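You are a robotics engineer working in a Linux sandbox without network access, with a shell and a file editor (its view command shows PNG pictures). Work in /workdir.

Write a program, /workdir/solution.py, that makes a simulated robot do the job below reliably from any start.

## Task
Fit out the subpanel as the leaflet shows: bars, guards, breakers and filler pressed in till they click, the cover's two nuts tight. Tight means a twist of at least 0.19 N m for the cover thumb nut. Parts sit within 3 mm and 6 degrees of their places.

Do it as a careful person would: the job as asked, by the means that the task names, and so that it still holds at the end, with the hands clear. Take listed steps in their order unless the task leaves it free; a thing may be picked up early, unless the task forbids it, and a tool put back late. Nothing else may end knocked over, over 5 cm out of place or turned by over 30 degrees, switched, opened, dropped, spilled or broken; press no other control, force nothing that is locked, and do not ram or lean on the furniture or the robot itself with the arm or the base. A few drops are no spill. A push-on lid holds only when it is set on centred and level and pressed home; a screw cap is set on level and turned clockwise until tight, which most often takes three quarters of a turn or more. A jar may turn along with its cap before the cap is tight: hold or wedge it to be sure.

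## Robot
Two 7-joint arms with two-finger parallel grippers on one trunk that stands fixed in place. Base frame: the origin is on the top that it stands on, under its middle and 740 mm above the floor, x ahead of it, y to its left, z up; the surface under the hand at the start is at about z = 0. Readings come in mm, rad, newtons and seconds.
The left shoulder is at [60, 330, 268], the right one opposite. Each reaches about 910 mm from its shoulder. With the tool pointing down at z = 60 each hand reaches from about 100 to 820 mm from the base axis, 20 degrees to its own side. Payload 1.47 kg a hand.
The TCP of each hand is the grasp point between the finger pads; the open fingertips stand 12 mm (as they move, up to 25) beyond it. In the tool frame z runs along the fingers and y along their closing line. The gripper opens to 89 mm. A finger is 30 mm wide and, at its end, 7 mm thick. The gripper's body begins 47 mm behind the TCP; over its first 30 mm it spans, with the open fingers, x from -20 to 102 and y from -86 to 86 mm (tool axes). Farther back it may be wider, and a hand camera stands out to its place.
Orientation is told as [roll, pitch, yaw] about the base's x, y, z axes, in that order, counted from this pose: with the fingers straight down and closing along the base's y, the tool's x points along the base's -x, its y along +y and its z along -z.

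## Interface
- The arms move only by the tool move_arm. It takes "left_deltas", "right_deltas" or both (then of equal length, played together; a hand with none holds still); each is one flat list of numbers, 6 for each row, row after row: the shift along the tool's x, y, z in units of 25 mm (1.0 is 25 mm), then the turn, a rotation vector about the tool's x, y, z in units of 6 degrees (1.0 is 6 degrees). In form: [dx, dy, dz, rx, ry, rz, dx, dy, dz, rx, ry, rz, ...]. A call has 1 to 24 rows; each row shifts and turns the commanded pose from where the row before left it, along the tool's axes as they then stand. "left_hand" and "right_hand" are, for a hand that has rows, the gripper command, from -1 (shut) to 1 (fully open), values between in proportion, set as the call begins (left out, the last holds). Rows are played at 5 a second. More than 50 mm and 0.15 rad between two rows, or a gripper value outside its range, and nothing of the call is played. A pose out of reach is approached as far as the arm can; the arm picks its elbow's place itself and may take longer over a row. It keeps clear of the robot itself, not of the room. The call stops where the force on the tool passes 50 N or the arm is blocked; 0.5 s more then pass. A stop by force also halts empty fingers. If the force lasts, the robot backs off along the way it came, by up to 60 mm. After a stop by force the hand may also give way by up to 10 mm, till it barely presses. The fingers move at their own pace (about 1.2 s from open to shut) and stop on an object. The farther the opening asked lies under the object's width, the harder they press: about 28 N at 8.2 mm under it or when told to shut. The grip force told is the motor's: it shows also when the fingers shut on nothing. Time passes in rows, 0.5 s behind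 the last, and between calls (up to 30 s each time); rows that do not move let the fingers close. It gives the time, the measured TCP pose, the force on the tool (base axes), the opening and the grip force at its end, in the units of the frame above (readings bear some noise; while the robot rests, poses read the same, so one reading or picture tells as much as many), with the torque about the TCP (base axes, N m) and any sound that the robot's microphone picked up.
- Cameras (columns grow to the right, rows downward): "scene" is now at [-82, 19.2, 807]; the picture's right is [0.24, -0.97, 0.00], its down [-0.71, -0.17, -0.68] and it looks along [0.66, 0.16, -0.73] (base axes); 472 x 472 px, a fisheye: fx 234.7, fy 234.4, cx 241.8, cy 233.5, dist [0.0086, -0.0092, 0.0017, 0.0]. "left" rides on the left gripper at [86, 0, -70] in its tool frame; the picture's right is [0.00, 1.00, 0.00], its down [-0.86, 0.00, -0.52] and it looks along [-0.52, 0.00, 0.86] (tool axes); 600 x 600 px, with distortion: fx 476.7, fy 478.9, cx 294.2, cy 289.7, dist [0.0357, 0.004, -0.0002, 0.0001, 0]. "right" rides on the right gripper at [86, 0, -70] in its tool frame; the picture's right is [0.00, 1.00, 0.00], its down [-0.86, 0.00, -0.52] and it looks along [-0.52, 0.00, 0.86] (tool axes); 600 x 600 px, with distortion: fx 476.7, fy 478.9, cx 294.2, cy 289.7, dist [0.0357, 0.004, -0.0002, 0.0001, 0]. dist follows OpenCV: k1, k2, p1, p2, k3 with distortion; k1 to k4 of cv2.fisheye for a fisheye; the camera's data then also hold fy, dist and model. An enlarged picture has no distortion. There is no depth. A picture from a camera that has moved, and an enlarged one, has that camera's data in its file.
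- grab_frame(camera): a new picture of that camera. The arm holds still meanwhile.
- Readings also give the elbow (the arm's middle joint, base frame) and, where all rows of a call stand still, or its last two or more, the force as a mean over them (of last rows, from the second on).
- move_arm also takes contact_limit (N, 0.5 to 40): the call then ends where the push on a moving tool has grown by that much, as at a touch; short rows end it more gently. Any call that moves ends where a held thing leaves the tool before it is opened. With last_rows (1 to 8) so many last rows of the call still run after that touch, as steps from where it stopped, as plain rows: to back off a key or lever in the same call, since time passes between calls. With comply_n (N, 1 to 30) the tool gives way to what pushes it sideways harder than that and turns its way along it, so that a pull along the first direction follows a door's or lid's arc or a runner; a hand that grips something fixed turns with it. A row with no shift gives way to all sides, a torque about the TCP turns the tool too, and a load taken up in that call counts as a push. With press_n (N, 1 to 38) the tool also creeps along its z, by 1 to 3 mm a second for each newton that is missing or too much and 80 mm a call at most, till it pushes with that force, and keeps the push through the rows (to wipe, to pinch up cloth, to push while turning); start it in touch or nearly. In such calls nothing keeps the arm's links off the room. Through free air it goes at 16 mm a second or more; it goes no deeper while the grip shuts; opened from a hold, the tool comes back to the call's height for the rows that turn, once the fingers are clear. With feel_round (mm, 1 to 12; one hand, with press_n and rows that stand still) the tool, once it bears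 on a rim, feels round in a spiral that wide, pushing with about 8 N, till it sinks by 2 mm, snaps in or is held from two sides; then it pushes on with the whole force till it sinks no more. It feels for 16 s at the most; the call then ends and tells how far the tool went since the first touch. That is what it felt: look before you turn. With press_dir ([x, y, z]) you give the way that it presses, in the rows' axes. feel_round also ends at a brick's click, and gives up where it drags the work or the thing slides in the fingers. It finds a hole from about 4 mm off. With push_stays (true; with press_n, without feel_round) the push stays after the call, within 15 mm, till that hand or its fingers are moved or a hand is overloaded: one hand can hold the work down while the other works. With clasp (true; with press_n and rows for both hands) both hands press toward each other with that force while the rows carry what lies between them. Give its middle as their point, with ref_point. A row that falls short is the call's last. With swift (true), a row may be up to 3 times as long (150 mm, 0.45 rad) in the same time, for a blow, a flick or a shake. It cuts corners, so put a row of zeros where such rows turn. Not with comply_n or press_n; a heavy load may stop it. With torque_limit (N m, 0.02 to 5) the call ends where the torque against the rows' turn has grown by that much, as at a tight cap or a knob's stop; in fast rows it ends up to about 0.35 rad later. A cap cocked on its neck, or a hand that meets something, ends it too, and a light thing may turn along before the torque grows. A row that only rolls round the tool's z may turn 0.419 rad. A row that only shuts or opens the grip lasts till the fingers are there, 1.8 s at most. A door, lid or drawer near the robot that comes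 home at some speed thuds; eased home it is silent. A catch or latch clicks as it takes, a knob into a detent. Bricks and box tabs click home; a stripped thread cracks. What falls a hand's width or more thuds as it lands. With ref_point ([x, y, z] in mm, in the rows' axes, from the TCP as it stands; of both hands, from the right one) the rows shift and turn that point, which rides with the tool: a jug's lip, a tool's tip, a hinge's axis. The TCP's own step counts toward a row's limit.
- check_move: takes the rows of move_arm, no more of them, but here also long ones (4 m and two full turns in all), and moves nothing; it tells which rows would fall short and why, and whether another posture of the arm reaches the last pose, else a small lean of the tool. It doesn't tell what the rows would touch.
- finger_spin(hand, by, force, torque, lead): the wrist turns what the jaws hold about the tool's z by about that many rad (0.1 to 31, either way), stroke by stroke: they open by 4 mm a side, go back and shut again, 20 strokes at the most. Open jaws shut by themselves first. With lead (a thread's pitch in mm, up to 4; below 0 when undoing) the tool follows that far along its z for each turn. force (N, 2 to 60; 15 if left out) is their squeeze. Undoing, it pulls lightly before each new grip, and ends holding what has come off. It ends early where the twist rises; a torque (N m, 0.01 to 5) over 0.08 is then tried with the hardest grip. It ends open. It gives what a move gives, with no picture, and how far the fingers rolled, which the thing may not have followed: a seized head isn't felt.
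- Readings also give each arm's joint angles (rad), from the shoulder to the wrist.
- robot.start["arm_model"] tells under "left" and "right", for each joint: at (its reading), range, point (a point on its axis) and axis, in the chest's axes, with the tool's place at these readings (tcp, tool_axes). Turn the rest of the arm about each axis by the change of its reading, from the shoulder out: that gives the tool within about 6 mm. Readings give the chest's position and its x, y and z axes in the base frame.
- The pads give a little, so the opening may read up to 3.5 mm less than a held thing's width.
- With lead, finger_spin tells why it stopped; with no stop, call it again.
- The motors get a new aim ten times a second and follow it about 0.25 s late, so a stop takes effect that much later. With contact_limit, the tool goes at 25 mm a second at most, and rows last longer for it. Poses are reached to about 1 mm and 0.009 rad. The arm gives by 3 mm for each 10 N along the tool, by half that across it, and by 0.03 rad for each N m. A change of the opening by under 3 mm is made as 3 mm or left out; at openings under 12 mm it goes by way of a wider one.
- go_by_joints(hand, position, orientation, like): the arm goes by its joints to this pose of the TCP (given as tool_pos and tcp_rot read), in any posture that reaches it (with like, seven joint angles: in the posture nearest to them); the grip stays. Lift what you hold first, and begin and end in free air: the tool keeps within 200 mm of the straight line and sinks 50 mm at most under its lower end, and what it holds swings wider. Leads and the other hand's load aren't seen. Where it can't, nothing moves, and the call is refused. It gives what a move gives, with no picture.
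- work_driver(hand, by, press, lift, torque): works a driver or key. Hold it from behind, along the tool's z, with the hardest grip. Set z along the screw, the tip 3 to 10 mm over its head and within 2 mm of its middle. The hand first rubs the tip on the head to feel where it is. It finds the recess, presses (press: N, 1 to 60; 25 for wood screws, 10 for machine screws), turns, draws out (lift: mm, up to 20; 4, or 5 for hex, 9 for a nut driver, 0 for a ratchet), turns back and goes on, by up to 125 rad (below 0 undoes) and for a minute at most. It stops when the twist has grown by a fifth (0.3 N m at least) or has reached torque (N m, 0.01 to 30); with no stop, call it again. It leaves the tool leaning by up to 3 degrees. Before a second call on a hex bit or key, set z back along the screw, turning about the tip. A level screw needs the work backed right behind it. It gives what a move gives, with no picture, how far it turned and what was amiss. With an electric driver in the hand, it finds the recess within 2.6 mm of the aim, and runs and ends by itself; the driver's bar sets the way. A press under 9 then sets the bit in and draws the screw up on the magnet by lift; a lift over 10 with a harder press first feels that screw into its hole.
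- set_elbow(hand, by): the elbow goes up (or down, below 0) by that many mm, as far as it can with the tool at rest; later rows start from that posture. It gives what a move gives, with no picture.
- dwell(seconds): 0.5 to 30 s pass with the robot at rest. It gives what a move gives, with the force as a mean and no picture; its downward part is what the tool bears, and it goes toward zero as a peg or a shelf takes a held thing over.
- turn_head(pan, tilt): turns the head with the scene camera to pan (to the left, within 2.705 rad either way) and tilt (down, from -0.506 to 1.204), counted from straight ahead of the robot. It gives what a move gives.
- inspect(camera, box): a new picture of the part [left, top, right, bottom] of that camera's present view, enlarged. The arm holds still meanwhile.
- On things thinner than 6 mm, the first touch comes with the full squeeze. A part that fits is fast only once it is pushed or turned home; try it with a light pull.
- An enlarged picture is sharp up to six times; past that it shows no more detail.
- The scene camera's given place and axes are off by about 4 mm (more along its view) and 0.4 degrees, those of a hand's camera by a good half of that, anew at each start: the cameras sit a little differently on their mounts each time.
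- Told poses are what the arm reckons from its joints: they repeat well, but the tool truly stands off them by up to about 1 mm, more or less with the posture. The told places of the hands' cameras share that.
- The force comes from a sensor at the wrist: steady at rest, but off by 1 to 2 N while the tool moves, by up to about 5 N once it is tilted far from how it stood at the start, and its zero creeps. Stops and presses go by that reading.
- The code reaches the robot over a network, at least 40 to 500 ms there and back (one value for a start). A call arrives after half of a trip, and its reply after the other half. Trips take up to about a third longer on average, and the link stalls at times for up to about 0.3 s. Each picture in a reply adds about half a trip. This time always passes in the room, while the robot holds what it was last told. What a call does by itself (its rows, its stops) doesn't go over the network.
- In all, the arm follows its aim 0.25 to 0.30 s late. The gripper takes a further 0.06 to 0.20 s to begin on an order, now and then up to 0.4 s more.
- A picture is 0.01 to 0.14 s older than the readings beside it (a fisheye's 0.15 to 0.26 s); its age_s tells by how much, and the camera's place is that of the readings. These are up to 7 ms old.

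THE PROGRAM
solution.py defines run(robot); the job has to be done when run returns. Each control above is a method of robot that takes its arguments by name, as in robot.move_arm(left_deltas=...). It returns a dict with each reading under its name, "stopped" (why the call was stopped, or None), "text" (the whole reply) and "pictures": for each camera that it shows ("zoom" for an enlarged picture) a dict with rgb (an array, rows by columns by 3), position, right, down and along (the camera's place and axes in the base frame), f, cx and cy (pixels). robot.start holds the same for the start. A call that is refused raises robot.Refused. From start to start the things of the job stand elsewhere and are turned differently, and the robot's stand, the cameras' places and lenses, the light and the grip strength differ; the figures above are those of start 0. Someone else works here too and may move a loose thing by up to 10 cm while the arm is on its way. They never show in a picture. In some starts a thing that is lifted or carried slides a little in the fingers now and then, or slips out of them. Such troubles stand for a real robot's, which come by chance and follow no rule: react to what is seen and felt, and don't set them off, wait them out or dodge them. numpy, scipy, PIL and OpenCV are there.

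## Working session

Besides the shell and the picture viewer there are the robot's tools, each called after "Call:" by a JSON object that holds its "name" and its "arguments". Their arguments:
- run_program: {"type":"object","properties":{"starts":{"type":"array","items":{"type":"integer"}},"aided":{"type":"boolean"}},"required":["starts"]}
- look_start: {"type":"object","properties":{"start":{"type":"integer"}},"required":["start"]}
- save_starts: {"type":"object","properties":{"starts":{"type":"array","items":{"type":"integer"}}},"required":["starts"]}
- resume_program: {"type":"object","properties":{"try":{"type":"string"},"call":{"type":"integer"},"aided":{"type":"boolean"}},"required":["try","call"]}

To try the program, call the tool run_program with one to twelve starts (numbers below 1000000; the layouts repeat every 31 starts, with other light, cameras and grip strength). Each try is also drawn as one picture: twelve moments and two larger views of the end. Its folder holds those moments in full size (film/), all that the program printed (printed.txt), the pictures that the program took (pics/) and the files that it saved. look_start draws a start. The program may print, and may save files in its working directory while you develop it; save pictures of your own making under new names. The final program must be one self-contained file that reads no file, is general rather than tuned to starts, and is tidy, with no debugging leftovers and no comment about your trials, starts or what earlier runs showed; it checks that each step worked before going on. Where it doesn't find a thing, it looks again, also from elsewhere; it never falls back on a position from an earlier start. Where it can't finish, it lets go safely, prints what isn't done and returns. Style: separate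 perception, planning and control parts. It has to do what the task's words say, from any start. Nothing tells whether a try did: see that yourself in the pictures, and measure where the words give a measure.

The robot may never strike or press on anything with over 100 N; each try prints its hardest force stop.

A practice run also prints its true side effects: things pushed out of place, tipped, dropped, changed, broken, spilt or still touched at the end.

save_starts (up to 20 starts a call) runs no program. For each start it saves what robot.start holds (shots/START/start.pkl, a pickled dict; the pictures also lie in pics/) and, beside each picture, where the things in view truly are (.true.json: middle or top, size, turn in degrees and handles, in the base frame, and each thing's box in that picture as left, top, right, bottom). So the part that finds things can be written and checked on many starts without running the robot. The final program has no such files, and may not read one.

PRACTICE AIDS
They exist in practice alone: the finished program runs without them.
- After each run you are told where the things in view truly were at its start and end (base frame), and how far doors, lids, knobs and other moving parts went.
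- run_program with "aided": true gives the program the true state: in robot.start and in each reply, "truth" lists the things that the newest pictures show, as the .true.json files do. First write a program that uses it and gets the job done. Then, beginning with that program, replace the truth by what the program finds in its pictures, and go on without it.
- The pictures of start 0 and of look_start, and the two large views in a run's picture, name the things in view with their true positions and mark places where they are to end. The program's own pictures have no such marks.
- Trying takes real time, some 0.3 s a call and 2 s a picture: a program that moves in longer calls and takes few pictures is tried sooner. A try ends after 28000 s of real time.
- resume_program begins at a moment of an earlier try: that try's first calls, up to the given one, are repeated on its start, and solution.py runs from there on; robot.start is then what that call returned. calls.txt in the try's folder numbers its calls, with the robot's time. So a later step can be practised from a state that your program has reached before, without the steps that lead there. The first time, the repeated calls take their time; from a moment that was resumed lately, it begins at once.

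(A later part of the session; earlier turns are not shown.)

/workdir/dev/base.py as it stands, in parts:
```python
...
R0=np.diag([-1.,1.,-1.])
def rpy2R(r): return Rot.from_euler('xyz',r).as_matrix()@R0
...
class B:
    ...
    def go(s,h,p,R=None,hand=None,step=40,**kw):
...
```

View /tmp/m0.png

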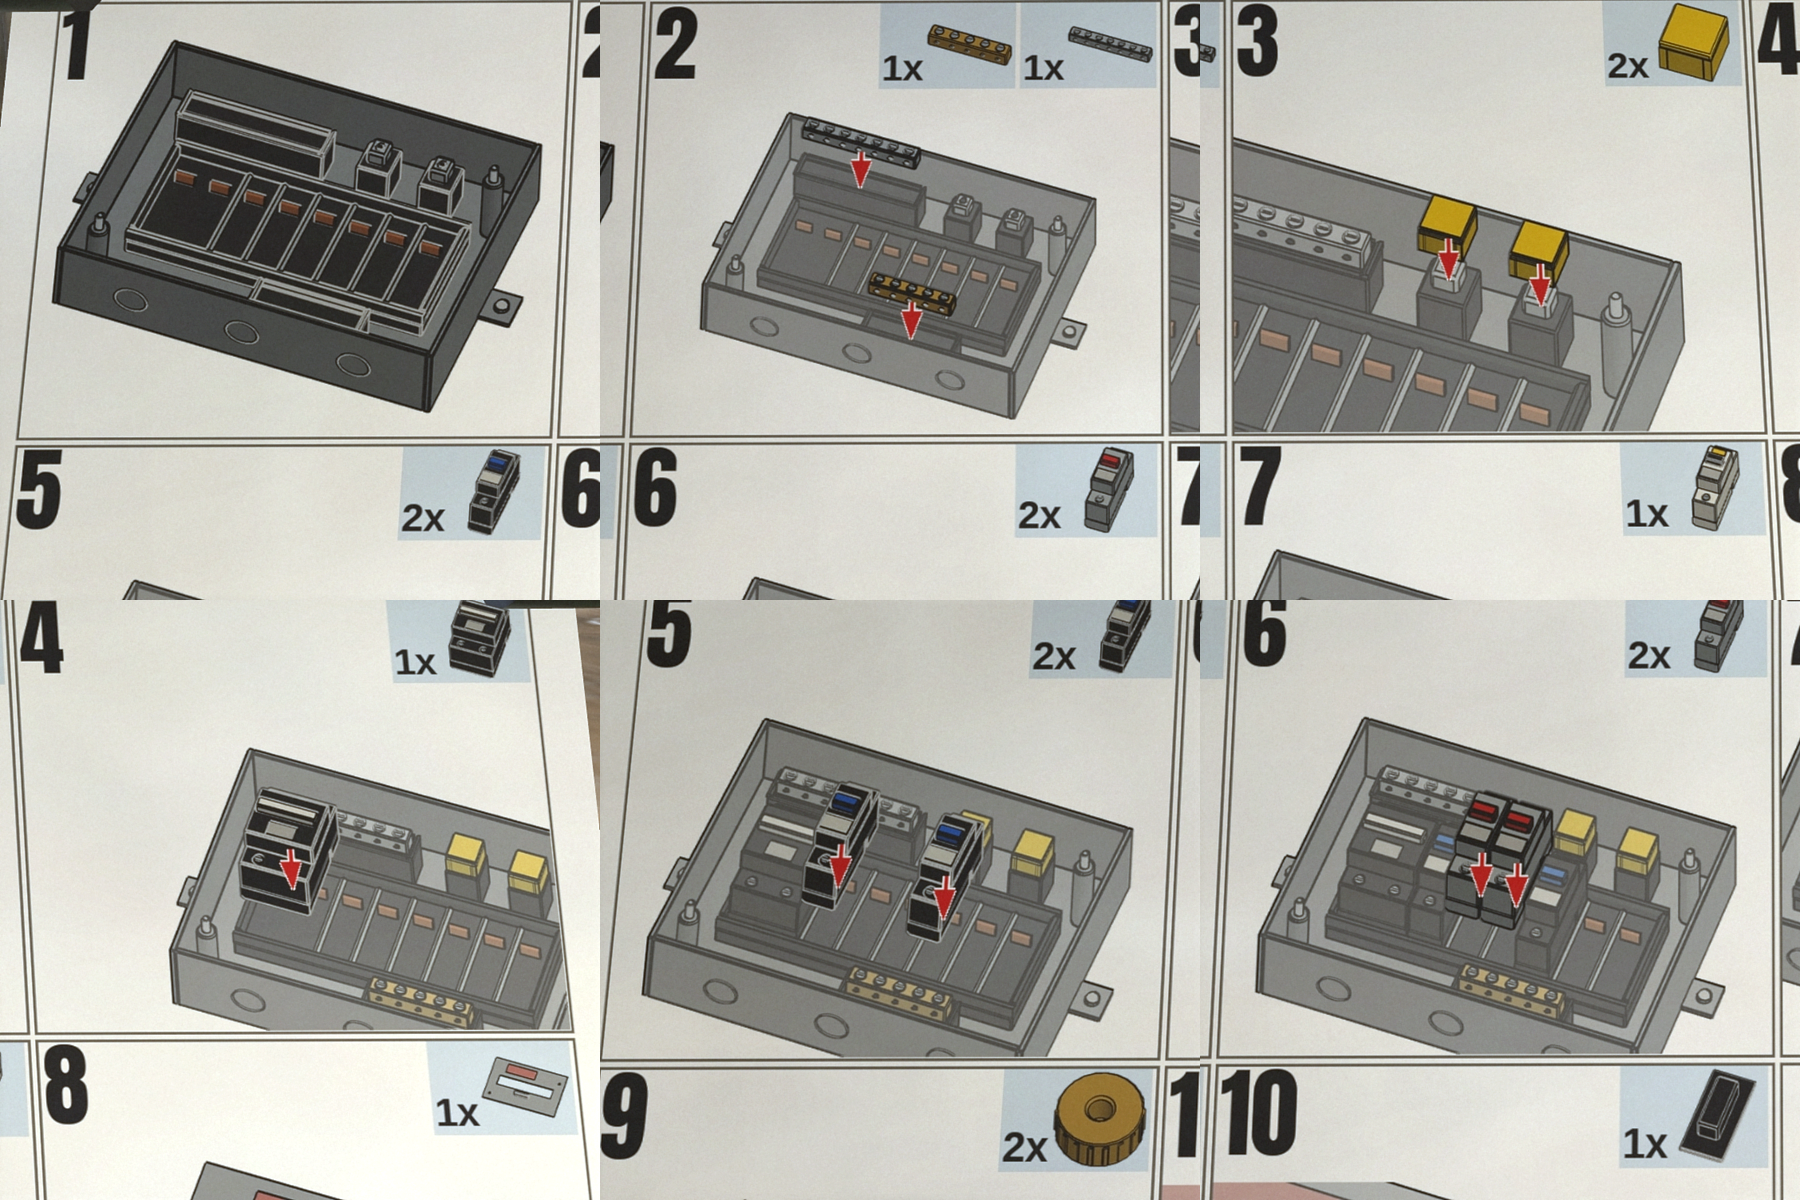

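View /tmp/m1.png

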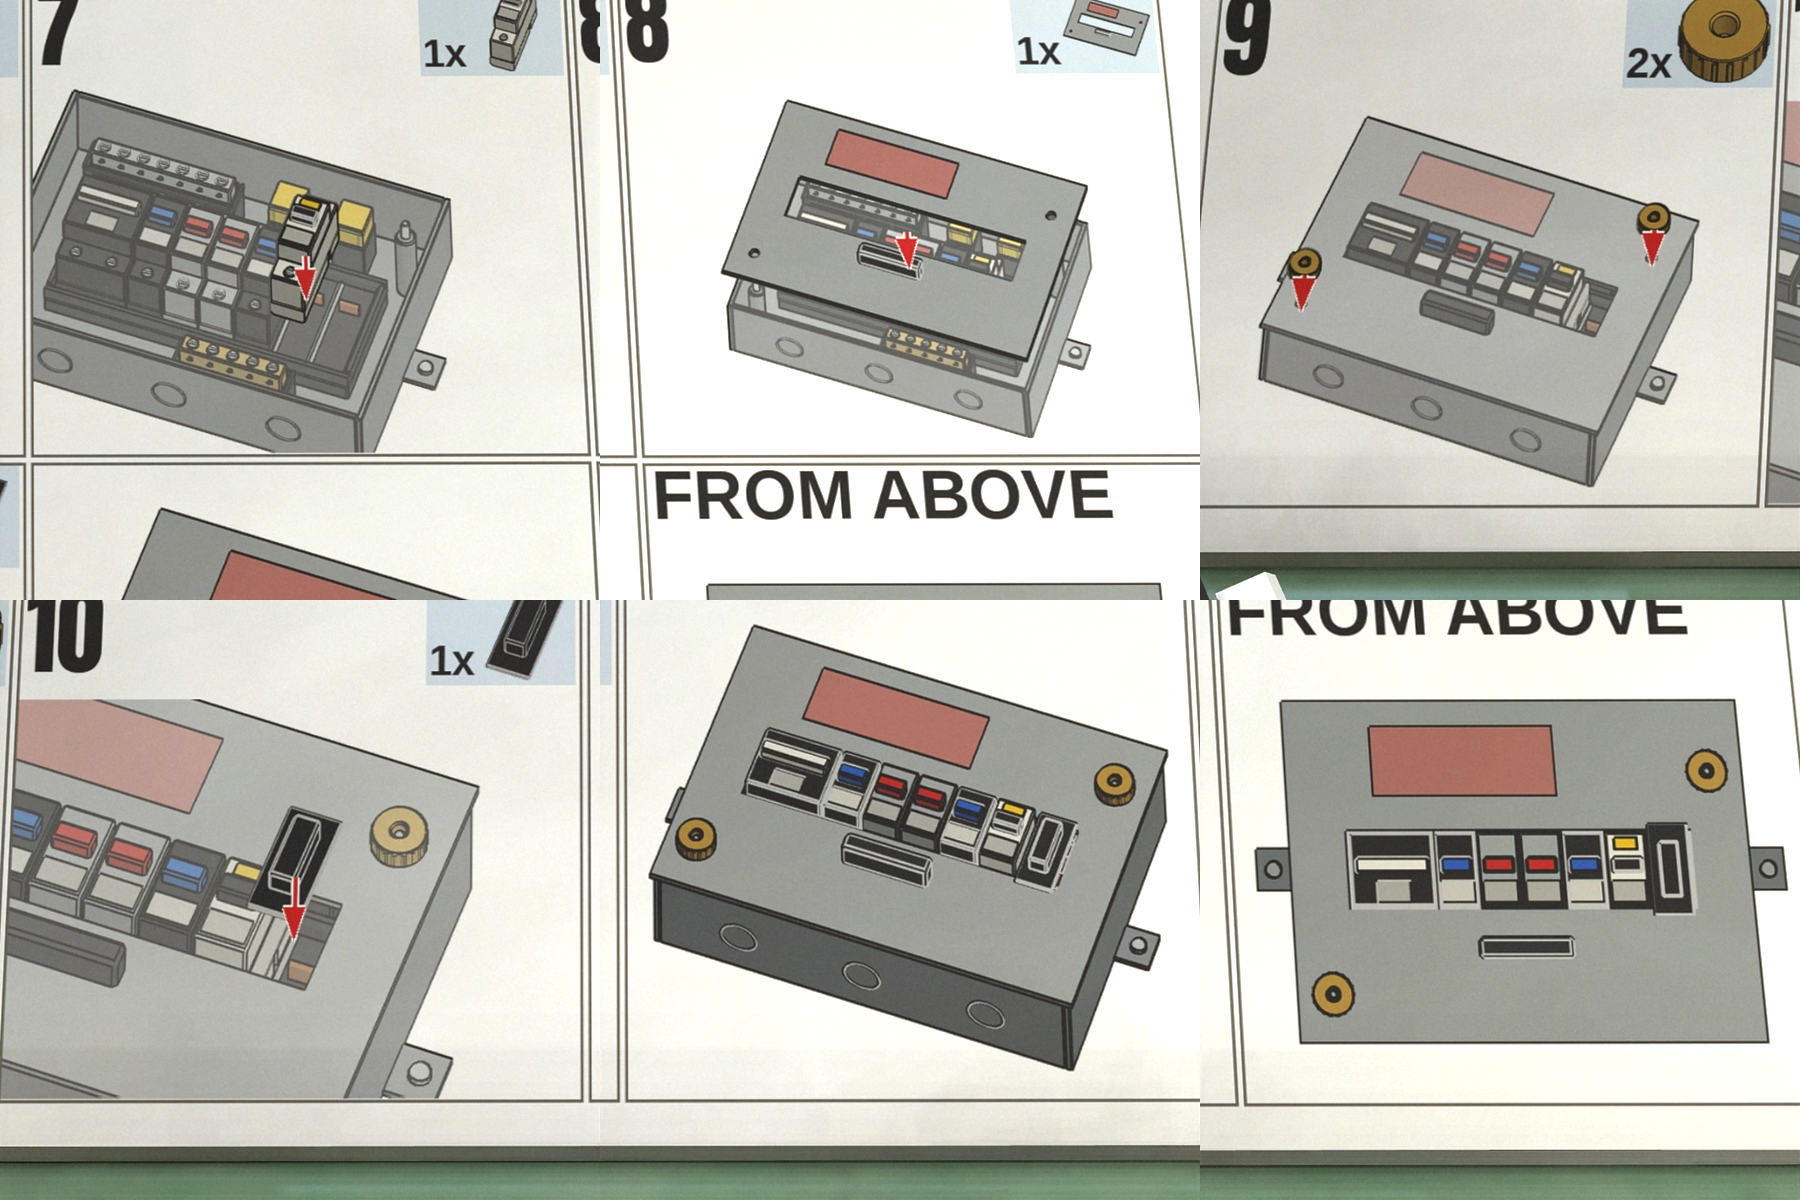

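```bash
cd /workdir; cat >> dev/base.py <<'E'
def save(name,rep):
    for k,p in rep['pictures'].items():
        pickle.dump((p,rep.get('truth'),{k:v for k,v in rep.items() if k not in('pictures','truth')}),open(f'{name}.pkl','wb'))
def proj(c,P):
    d=np.array(P,float)-c['position']
    z=d@c['along']; return np.array([c['cx']+c['f']*(d@c['right'])/z,c['cy']+c['f']*(d@c['down'])/z])
def view(b,h,look,dist,yaw,tilt):
    # camera axis tilted by tilt from the vertical toward heading yaw
    R=Rot.from_euler('z',yaw).as_matrix()@Rot.from_euler('y',-(tilt-0.5434)).as_matrix()@R0
    al=R@np.array([-0.517,0,0.856]); cam=np.array(look,float)-al*dist
    return b.go(h,cam-R@np.array([86,0,-70]),R)
def zoom(b,h,name,half=300,c=(294,290)):
    box=[max(0,c[0]-half),max(0,c[1]-half),min(600,c[0]+half),min(600,c[1]+half)]
    rep=b.r.inspect(camera=h,box=box); 
    save(name,dict(rep,last=b.last['text'])); return rep
E
cat dev/base.py > solution.py; cat >> solution.py <<'E'
def run(robot):
    b=B(robot)
    rep=b.go('left',[300,450,330])
    C=np.array([335,-40,40.])
    k=0
    for yaw,tilt in((0,0),(0,0.5),(1.2,0.5),(-1.2,0.5),(0,-0.2)):
        view(b,'right',C,330,yaw,tilt)
        print(b.last['right_tool_pos'],b.last['right_tcp_rot'])
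        zoom(b,'right',f'box{k}',280)
        for i,c in enumerate(((180,210),(410,210),(180,380),(410,380))):
            zoom(b,'right',f'box{k}_{i}',130,c)
        k+=1
    b.go('right',[330,-100,330],rpy2R([0,0,0]))
    for i,(yaw,tilt) in enumerate(((0,0),(0,0.6),(-1.3,0.6))):
        view(b,'right',[287,-370,5],380,yaw,tilt); zoom(b,'right',f'cover{i}',230)
    b.go('right',[330,-370,330],rpy2R([0,0,0]))
    for nm,P in(('red',[308,407,12]),('blue',[444,282,12]),('main',[466,164,25]),('neutral',[334,186,7]),('guard',[487,386,10]),('nut',[192,283,7]),('gf',[627,287,12])):
        for i,(yaw,tilt) in enumerate(((0,0),(0,0.8),(1.0,0.8),(-1.2,0.8))):
            if nm=='gf' and i==0: tilt=0.3
            view(b,'left',P,300,yaw,tilt); zoom(b,'left',f'{nm}{i}',50 if nm in('guard','nut') else 100)
            print(nm,i,b.last['left_tool_pos'],b.last['left_tcp_rot'])
E
```

```text
(no output)
```

Call:
{"name": "run_program", "arguments": {"starts": [3], "aided": true}}

```text
start 3: the program ran to its end; ended at 127 s after 95 calls; force stops 0; side effects: none; picture: runs/006_start3/film.png
truly, at the start (base frame, mm): subpanel cover middle [287.0, -370.0, 11.0], turned -168.0 degrees; neutral bar middle [334.0, 186.0, 7.0], turned -69.0 degrees; ground bar middle [476.0, 26.0, 7.0], turned -124.0 degrees; lug guard middle [183.0, 19.0, 10.0], turned 153.0 degrees; lug guard middle [487.0, 386.0, 10.0], turned 178.0 degrees; main breaker middle [466.0, 164.0, 25.0], turned -29.0 degrees; blue-handled breaker middle [444.0, 282.0, 12.0], turned -156.0 degrees; red-handled breaker middle [308.0, 407.0, 12.0], turned 15.0 degrees; red-handled breaker middle [470.0, -89.0, 12.0], turned 97.0 degrees; blue-handled breaker middle [39.0, 200.0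, 12.0], turned 161.0 degrees; ground fault breaker middle [627.0, 287.0, 12.0], turned 167.0 degrees; filler plate middle [144.0, 121.0, 9.0], turned 64.0 degrees; subpanel leaflet middle [634.0, -20.0, 133.0], turned -90.0 degrees
truly, at the end (base frame, mm): subpanel cover middle [287.0, -370.0, 11.0], turned -168.0 degrees; neutral bar middle [334.0, 186.0, 7.0], turned -69.0 degrees; ground bar middle [476.0, 26.0, 7.0], turned -124.0 degrees; lug guard middle [183.0, 19.0, 10.0], turned 153.0 degrees; lug guard middle [487.0, 386.0, 10.0], turned 178.0 degrees; main breaker middle [466.0, 164.0, 25.0], turned -29.0 degrees; blue-handled breaker middle [444.0, 282.0, 12.0], turned -156.0 degrees; red-handled breaker middle [308.0, 407.0, 12.0], turned 15.0 degrees; red-handled breaker middle [470.0, -89.0, 12.0], turned 97.0 degrees; blue-handled breaker middle [39.0, 200.0, 12.0], turned 161.0 degrees; ground fault breaker middle [627.0, 287.0, 12.0], turned 167.0 degrees; filler plate middle [144.0, 121.0, 9.0], turned 64.0 degrees; blue pex pipe middle [380.0, -560.0, 53.0], turned -90.0 degrees; pipe stopper middle [320.0, -560.0, 26.0], turned -90.0 degrees; red pex pipe middle [380.0, -610.0, 53.0], turned -90.0 degrees; subpanel leaflet middle [634.0, -20.0, 133.0], turned -90.0 degrees
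[371.7, -39.7, 266.1] [-0.002, 0.539, -0.002]
[260.7, -40.4, 255.3] [0.004, 0.049, -0.002]
[307.4, -110.4, 256.4] [-0.002, 0.042, 1.206]
[307.8, 30.8, 255.6] [-0.005, 0.036, -1.204]
[416.4, -40.3, 252.9] [0.005, 0.745, 0.007]
red 0 [345.4, 407.2, 208.1] [0.005, 0.543, 0.002]
red 1 [196.8, 406.5, 174.8] [-0.004, -0.244, 0.002]
red 2 [196.6, 407.1, 175.0] [-0.005, -0.242, 0.002]
red 3 [205.7, 418.4, 176.3] [-0.007, -0.241, -0.131]
blue 0 [481.7, 281.1, 207.2] [0.007, 0.55, 0.007]
blue 1 [329.1, 283.9, 174.8] [-0.009, -0.269, 0.0]
blue 2 [382.2, 184.5, 173.5] [0.009, -0.26, 0.998]
blue 3 [399.5, 351.3, 174.6] [-0.005, -0.253, -0.808]
main 0 [503.8, 164.5, 220.7] [0.005, 0.543, 0.009]
main 1 [351.5, 163.9, 187.7] [-0.004, -0.26, -0.005]
main 2 [404.4, 68.2, 188.5] [0.003, -0.259, 1.0]
main 3 [423.5, 257.5, 188.3] [-0.004, -0.264, -1.07]
neutral 0 [371.0, 185.0, 202.2] [0.012, 0.545, 0.014]
neutral 1 [219.4, 186.9, 169.5] [-0.002, -0.262, -0.002]
neutral 2 [272.6, 90.1, 169.9] [0.005, -0.255, 0.998]
neutral 3 [291.4, 277.6, 171.1] [0.0, -0.253, -1.058]
guard 0 [524.3, 386.8, 205.0] [0.0, 0.55, 0.007]
guard 1 [373.9, 385.3, 172.3] [-0.002, -0.256, -0.004]
guard 2 [423.5, 291.1, 173.3] [0.002, -0.26, 0.995]
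guard 3 [439.2, 435.0, 172.8] [-0.002, -0.262, -0.567]
nut 0 [229.6, 281.9, 202.4] [0.003, 0.545, 0.005]
nut 1 [193.1, 280.5, 194.1] [0.005, 0.352, 0.005]
nut 2 [157.8, 227.1, 180.8] [0.079, 0.0, 0.574]
nut 3 [157.6, 228.3, 180.9] [0.078, 0.002, 0.566]
gf 0 [604.7, 287.0, 210.0] [-0.002, 0.248, -0.005]
gf 1 [512.8, 286.4, 174.8] [0.0, -0.26, 0.002]
gf 2 [565.8, 191.1, 175.3] [-0.002, -0.258, 1.007]
gf 3 [581.0, 343.9, 175.3] [0.0, -0.256, -0.679]
```

```bash
cd /workdir; cat > dev/mont.py <<'E'
import sys,pickle,numpy as np
from PIL import Image, ImageDraw
def load(n):
    if n.endswith('.png'): return np.array(Image.open(n).convert('RGB'))
    d=pickle.load(open(n,'rb')); 
    return (d[0] if isinstance(d,tuple) else d)['rgb']
def mont(names,out='/tmp/m.png',cols=3,gamma=0.7,size=600,grid=False):
    rows=(len(names)+cols-1)//cols
    W=Image.new('RGB',(size*min(cols,len(names)),size*rows))
    for i,n in enumerate(names):
        a=load(n) if isinstance(n,str) else n
        a=(255*(a/255.)**gamma).astype('uint8')
        im=Image.fromarray(a)
        if im.size!=(size,size): im=im.resize((size,size),Image.LANCZOS)
        if isinstance(n,str): ImageDraw.Draw(im).text((3,3),n.split('/')[-1],fill=(255,255,0))
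        W.paste(im,(size*(i%cols),size*(i//cols)))
    W.save(out)
if __name__=='__main__':
    import argparse
    ap=argparse.ArgumentParser(); ap.add_argument('f',nargs='+'); ap.add_argument('-o',default='/tmp/m.png'); ap.add_argument('-c',type=int,default=3); ap.add_argument('-g',type=float,default=0.7); ap.add_argument('-s',type=int,default=600)
    a=ap.parse_args(); mont(a.f,a.o,a.c,a.g,a.s)
E
cd runs/006_start3; python3 ../../dev/mont.py box0.pkl box0_0.pkl box0_1.pkl box1.pkl box0_2.pkl box0_3.pkl -g 0.55 -o /tmp/m0.png;  python3 ../../dev/mont.py red0.pkl red1.pkl blue0.pkl blue1.pkl blue2.pkl blue3.pkl -o /tmp/m1.png
```

```text
(no output)
```

View /tmp/m0.png

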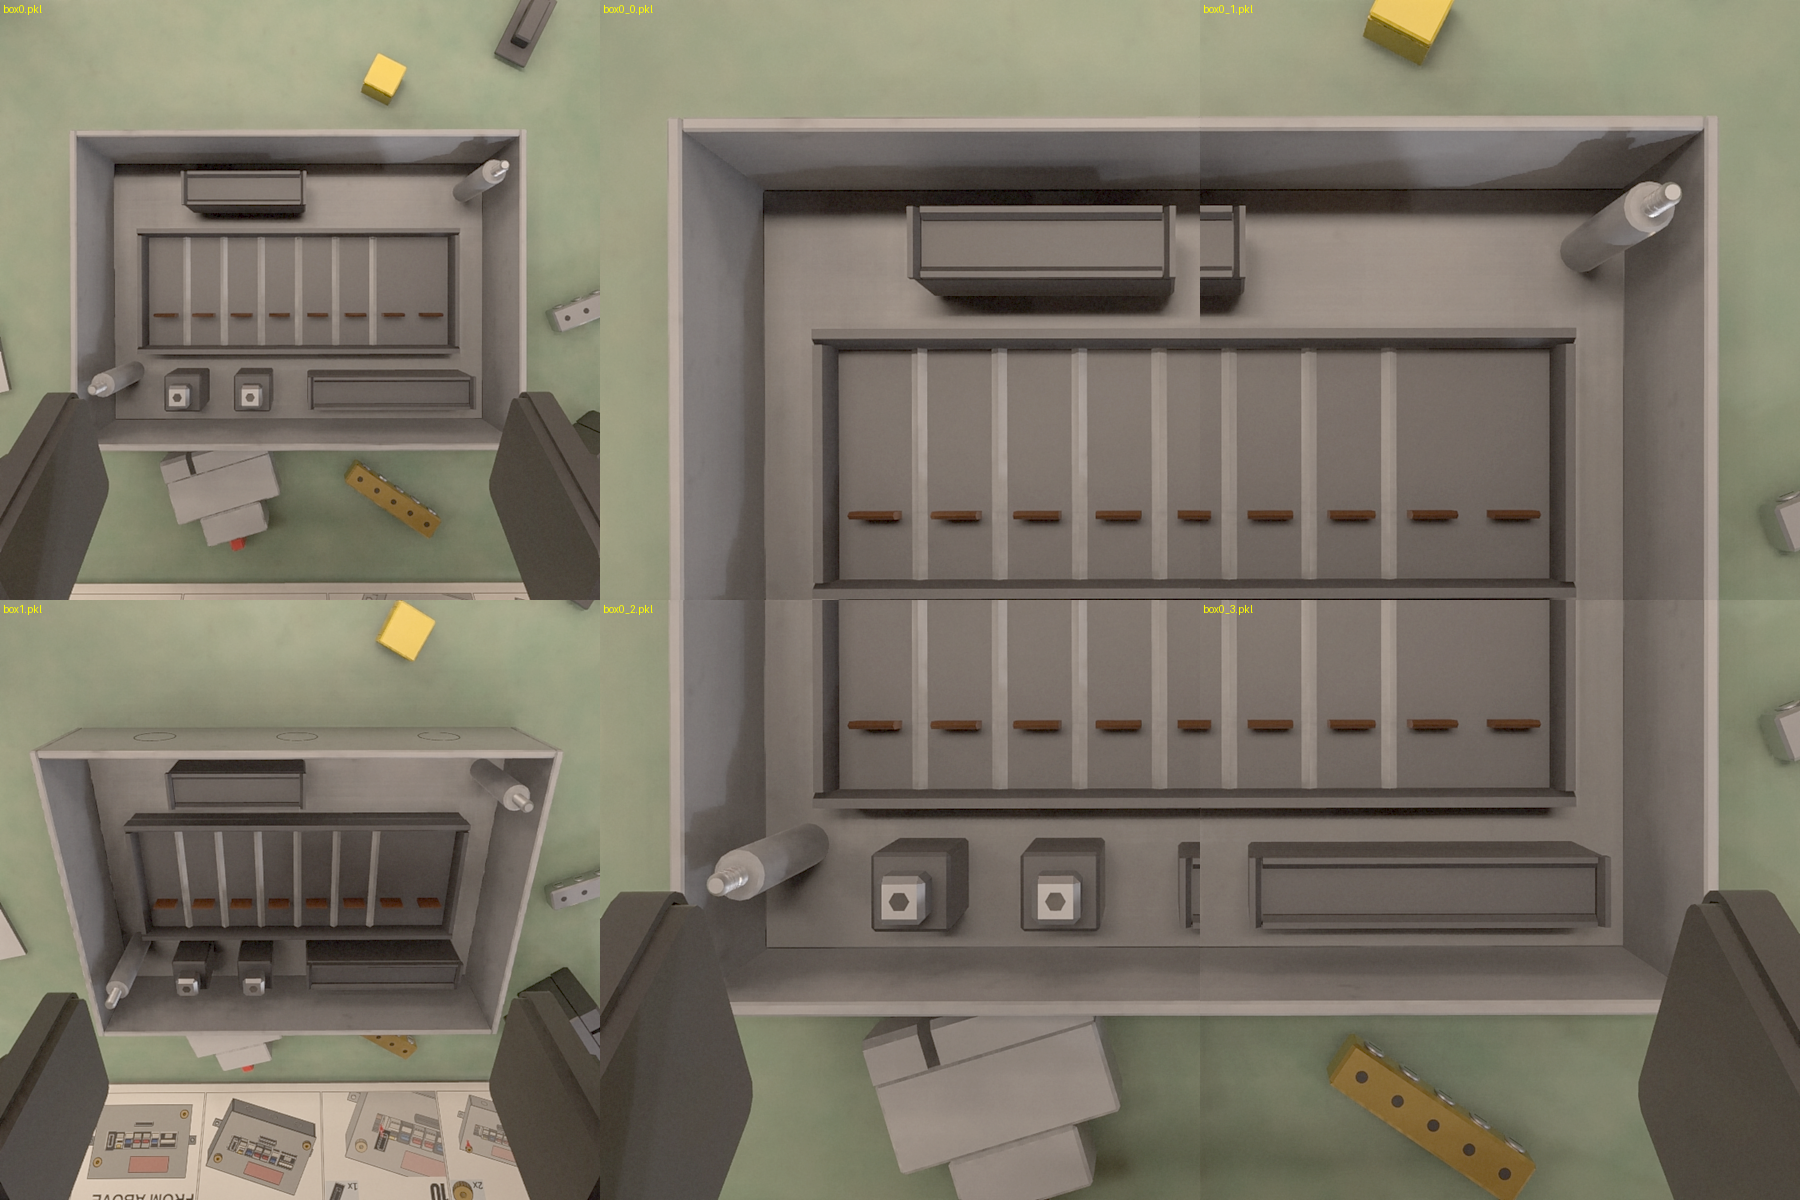

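View /tmp/m1.png

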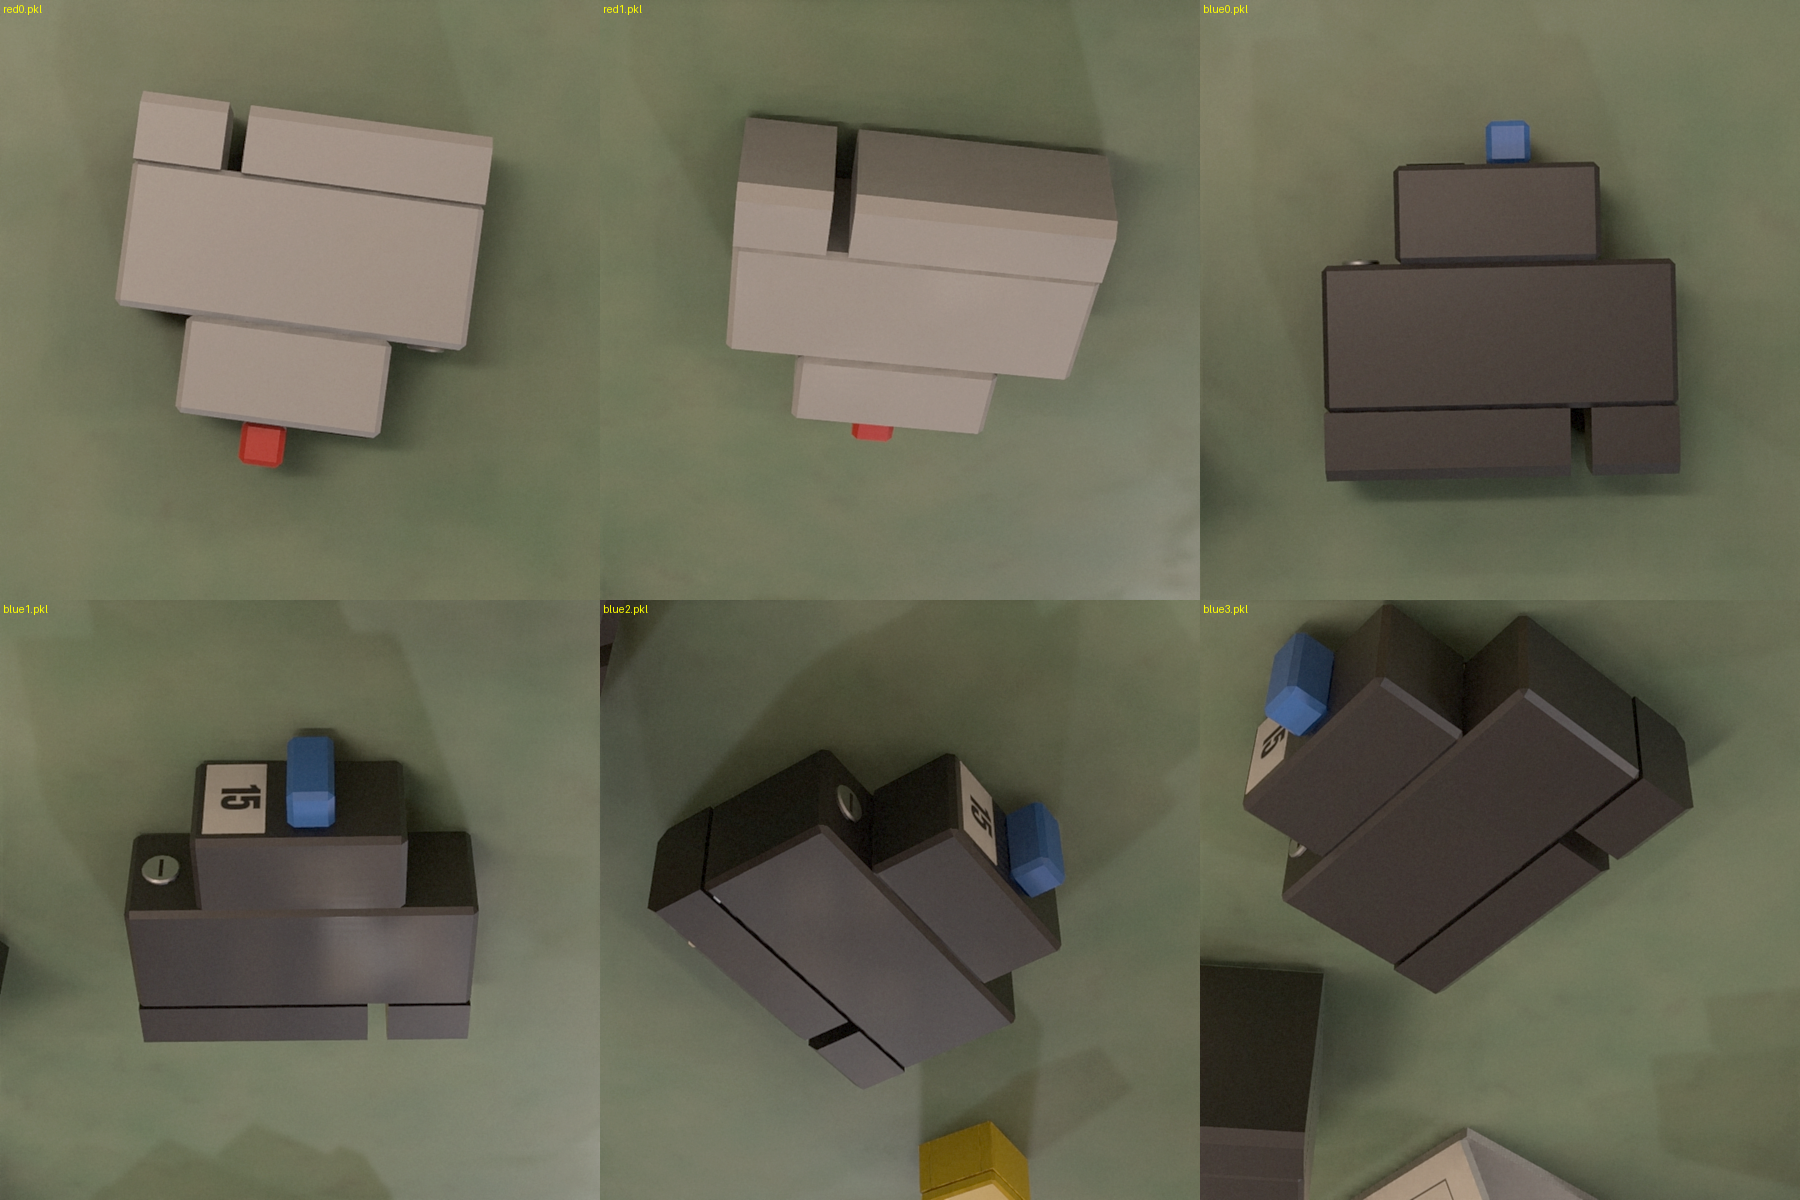

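```bash
cd /workdir/runs/006_start3; python3 ../../dev/mont.py main0.pkl main1.pkl main3.pkl gf0.pkl gf1.pkl gf2.pkl -o /tmp/m0.png;  python3 ../../dev/mont.py neutral0.pkl neutral1.pkl neutral2.pkl guard1.pkl nut0.pkl nut2.pkl -o /tmp/m1.png; python3 ../../dev/mont.py cover0.pkl cover1.pkl cover2.pkl box2_0.pkl box2_3.pkl box3_2.pkl -o /tmp/m2.png
```

```text
(no output)
```

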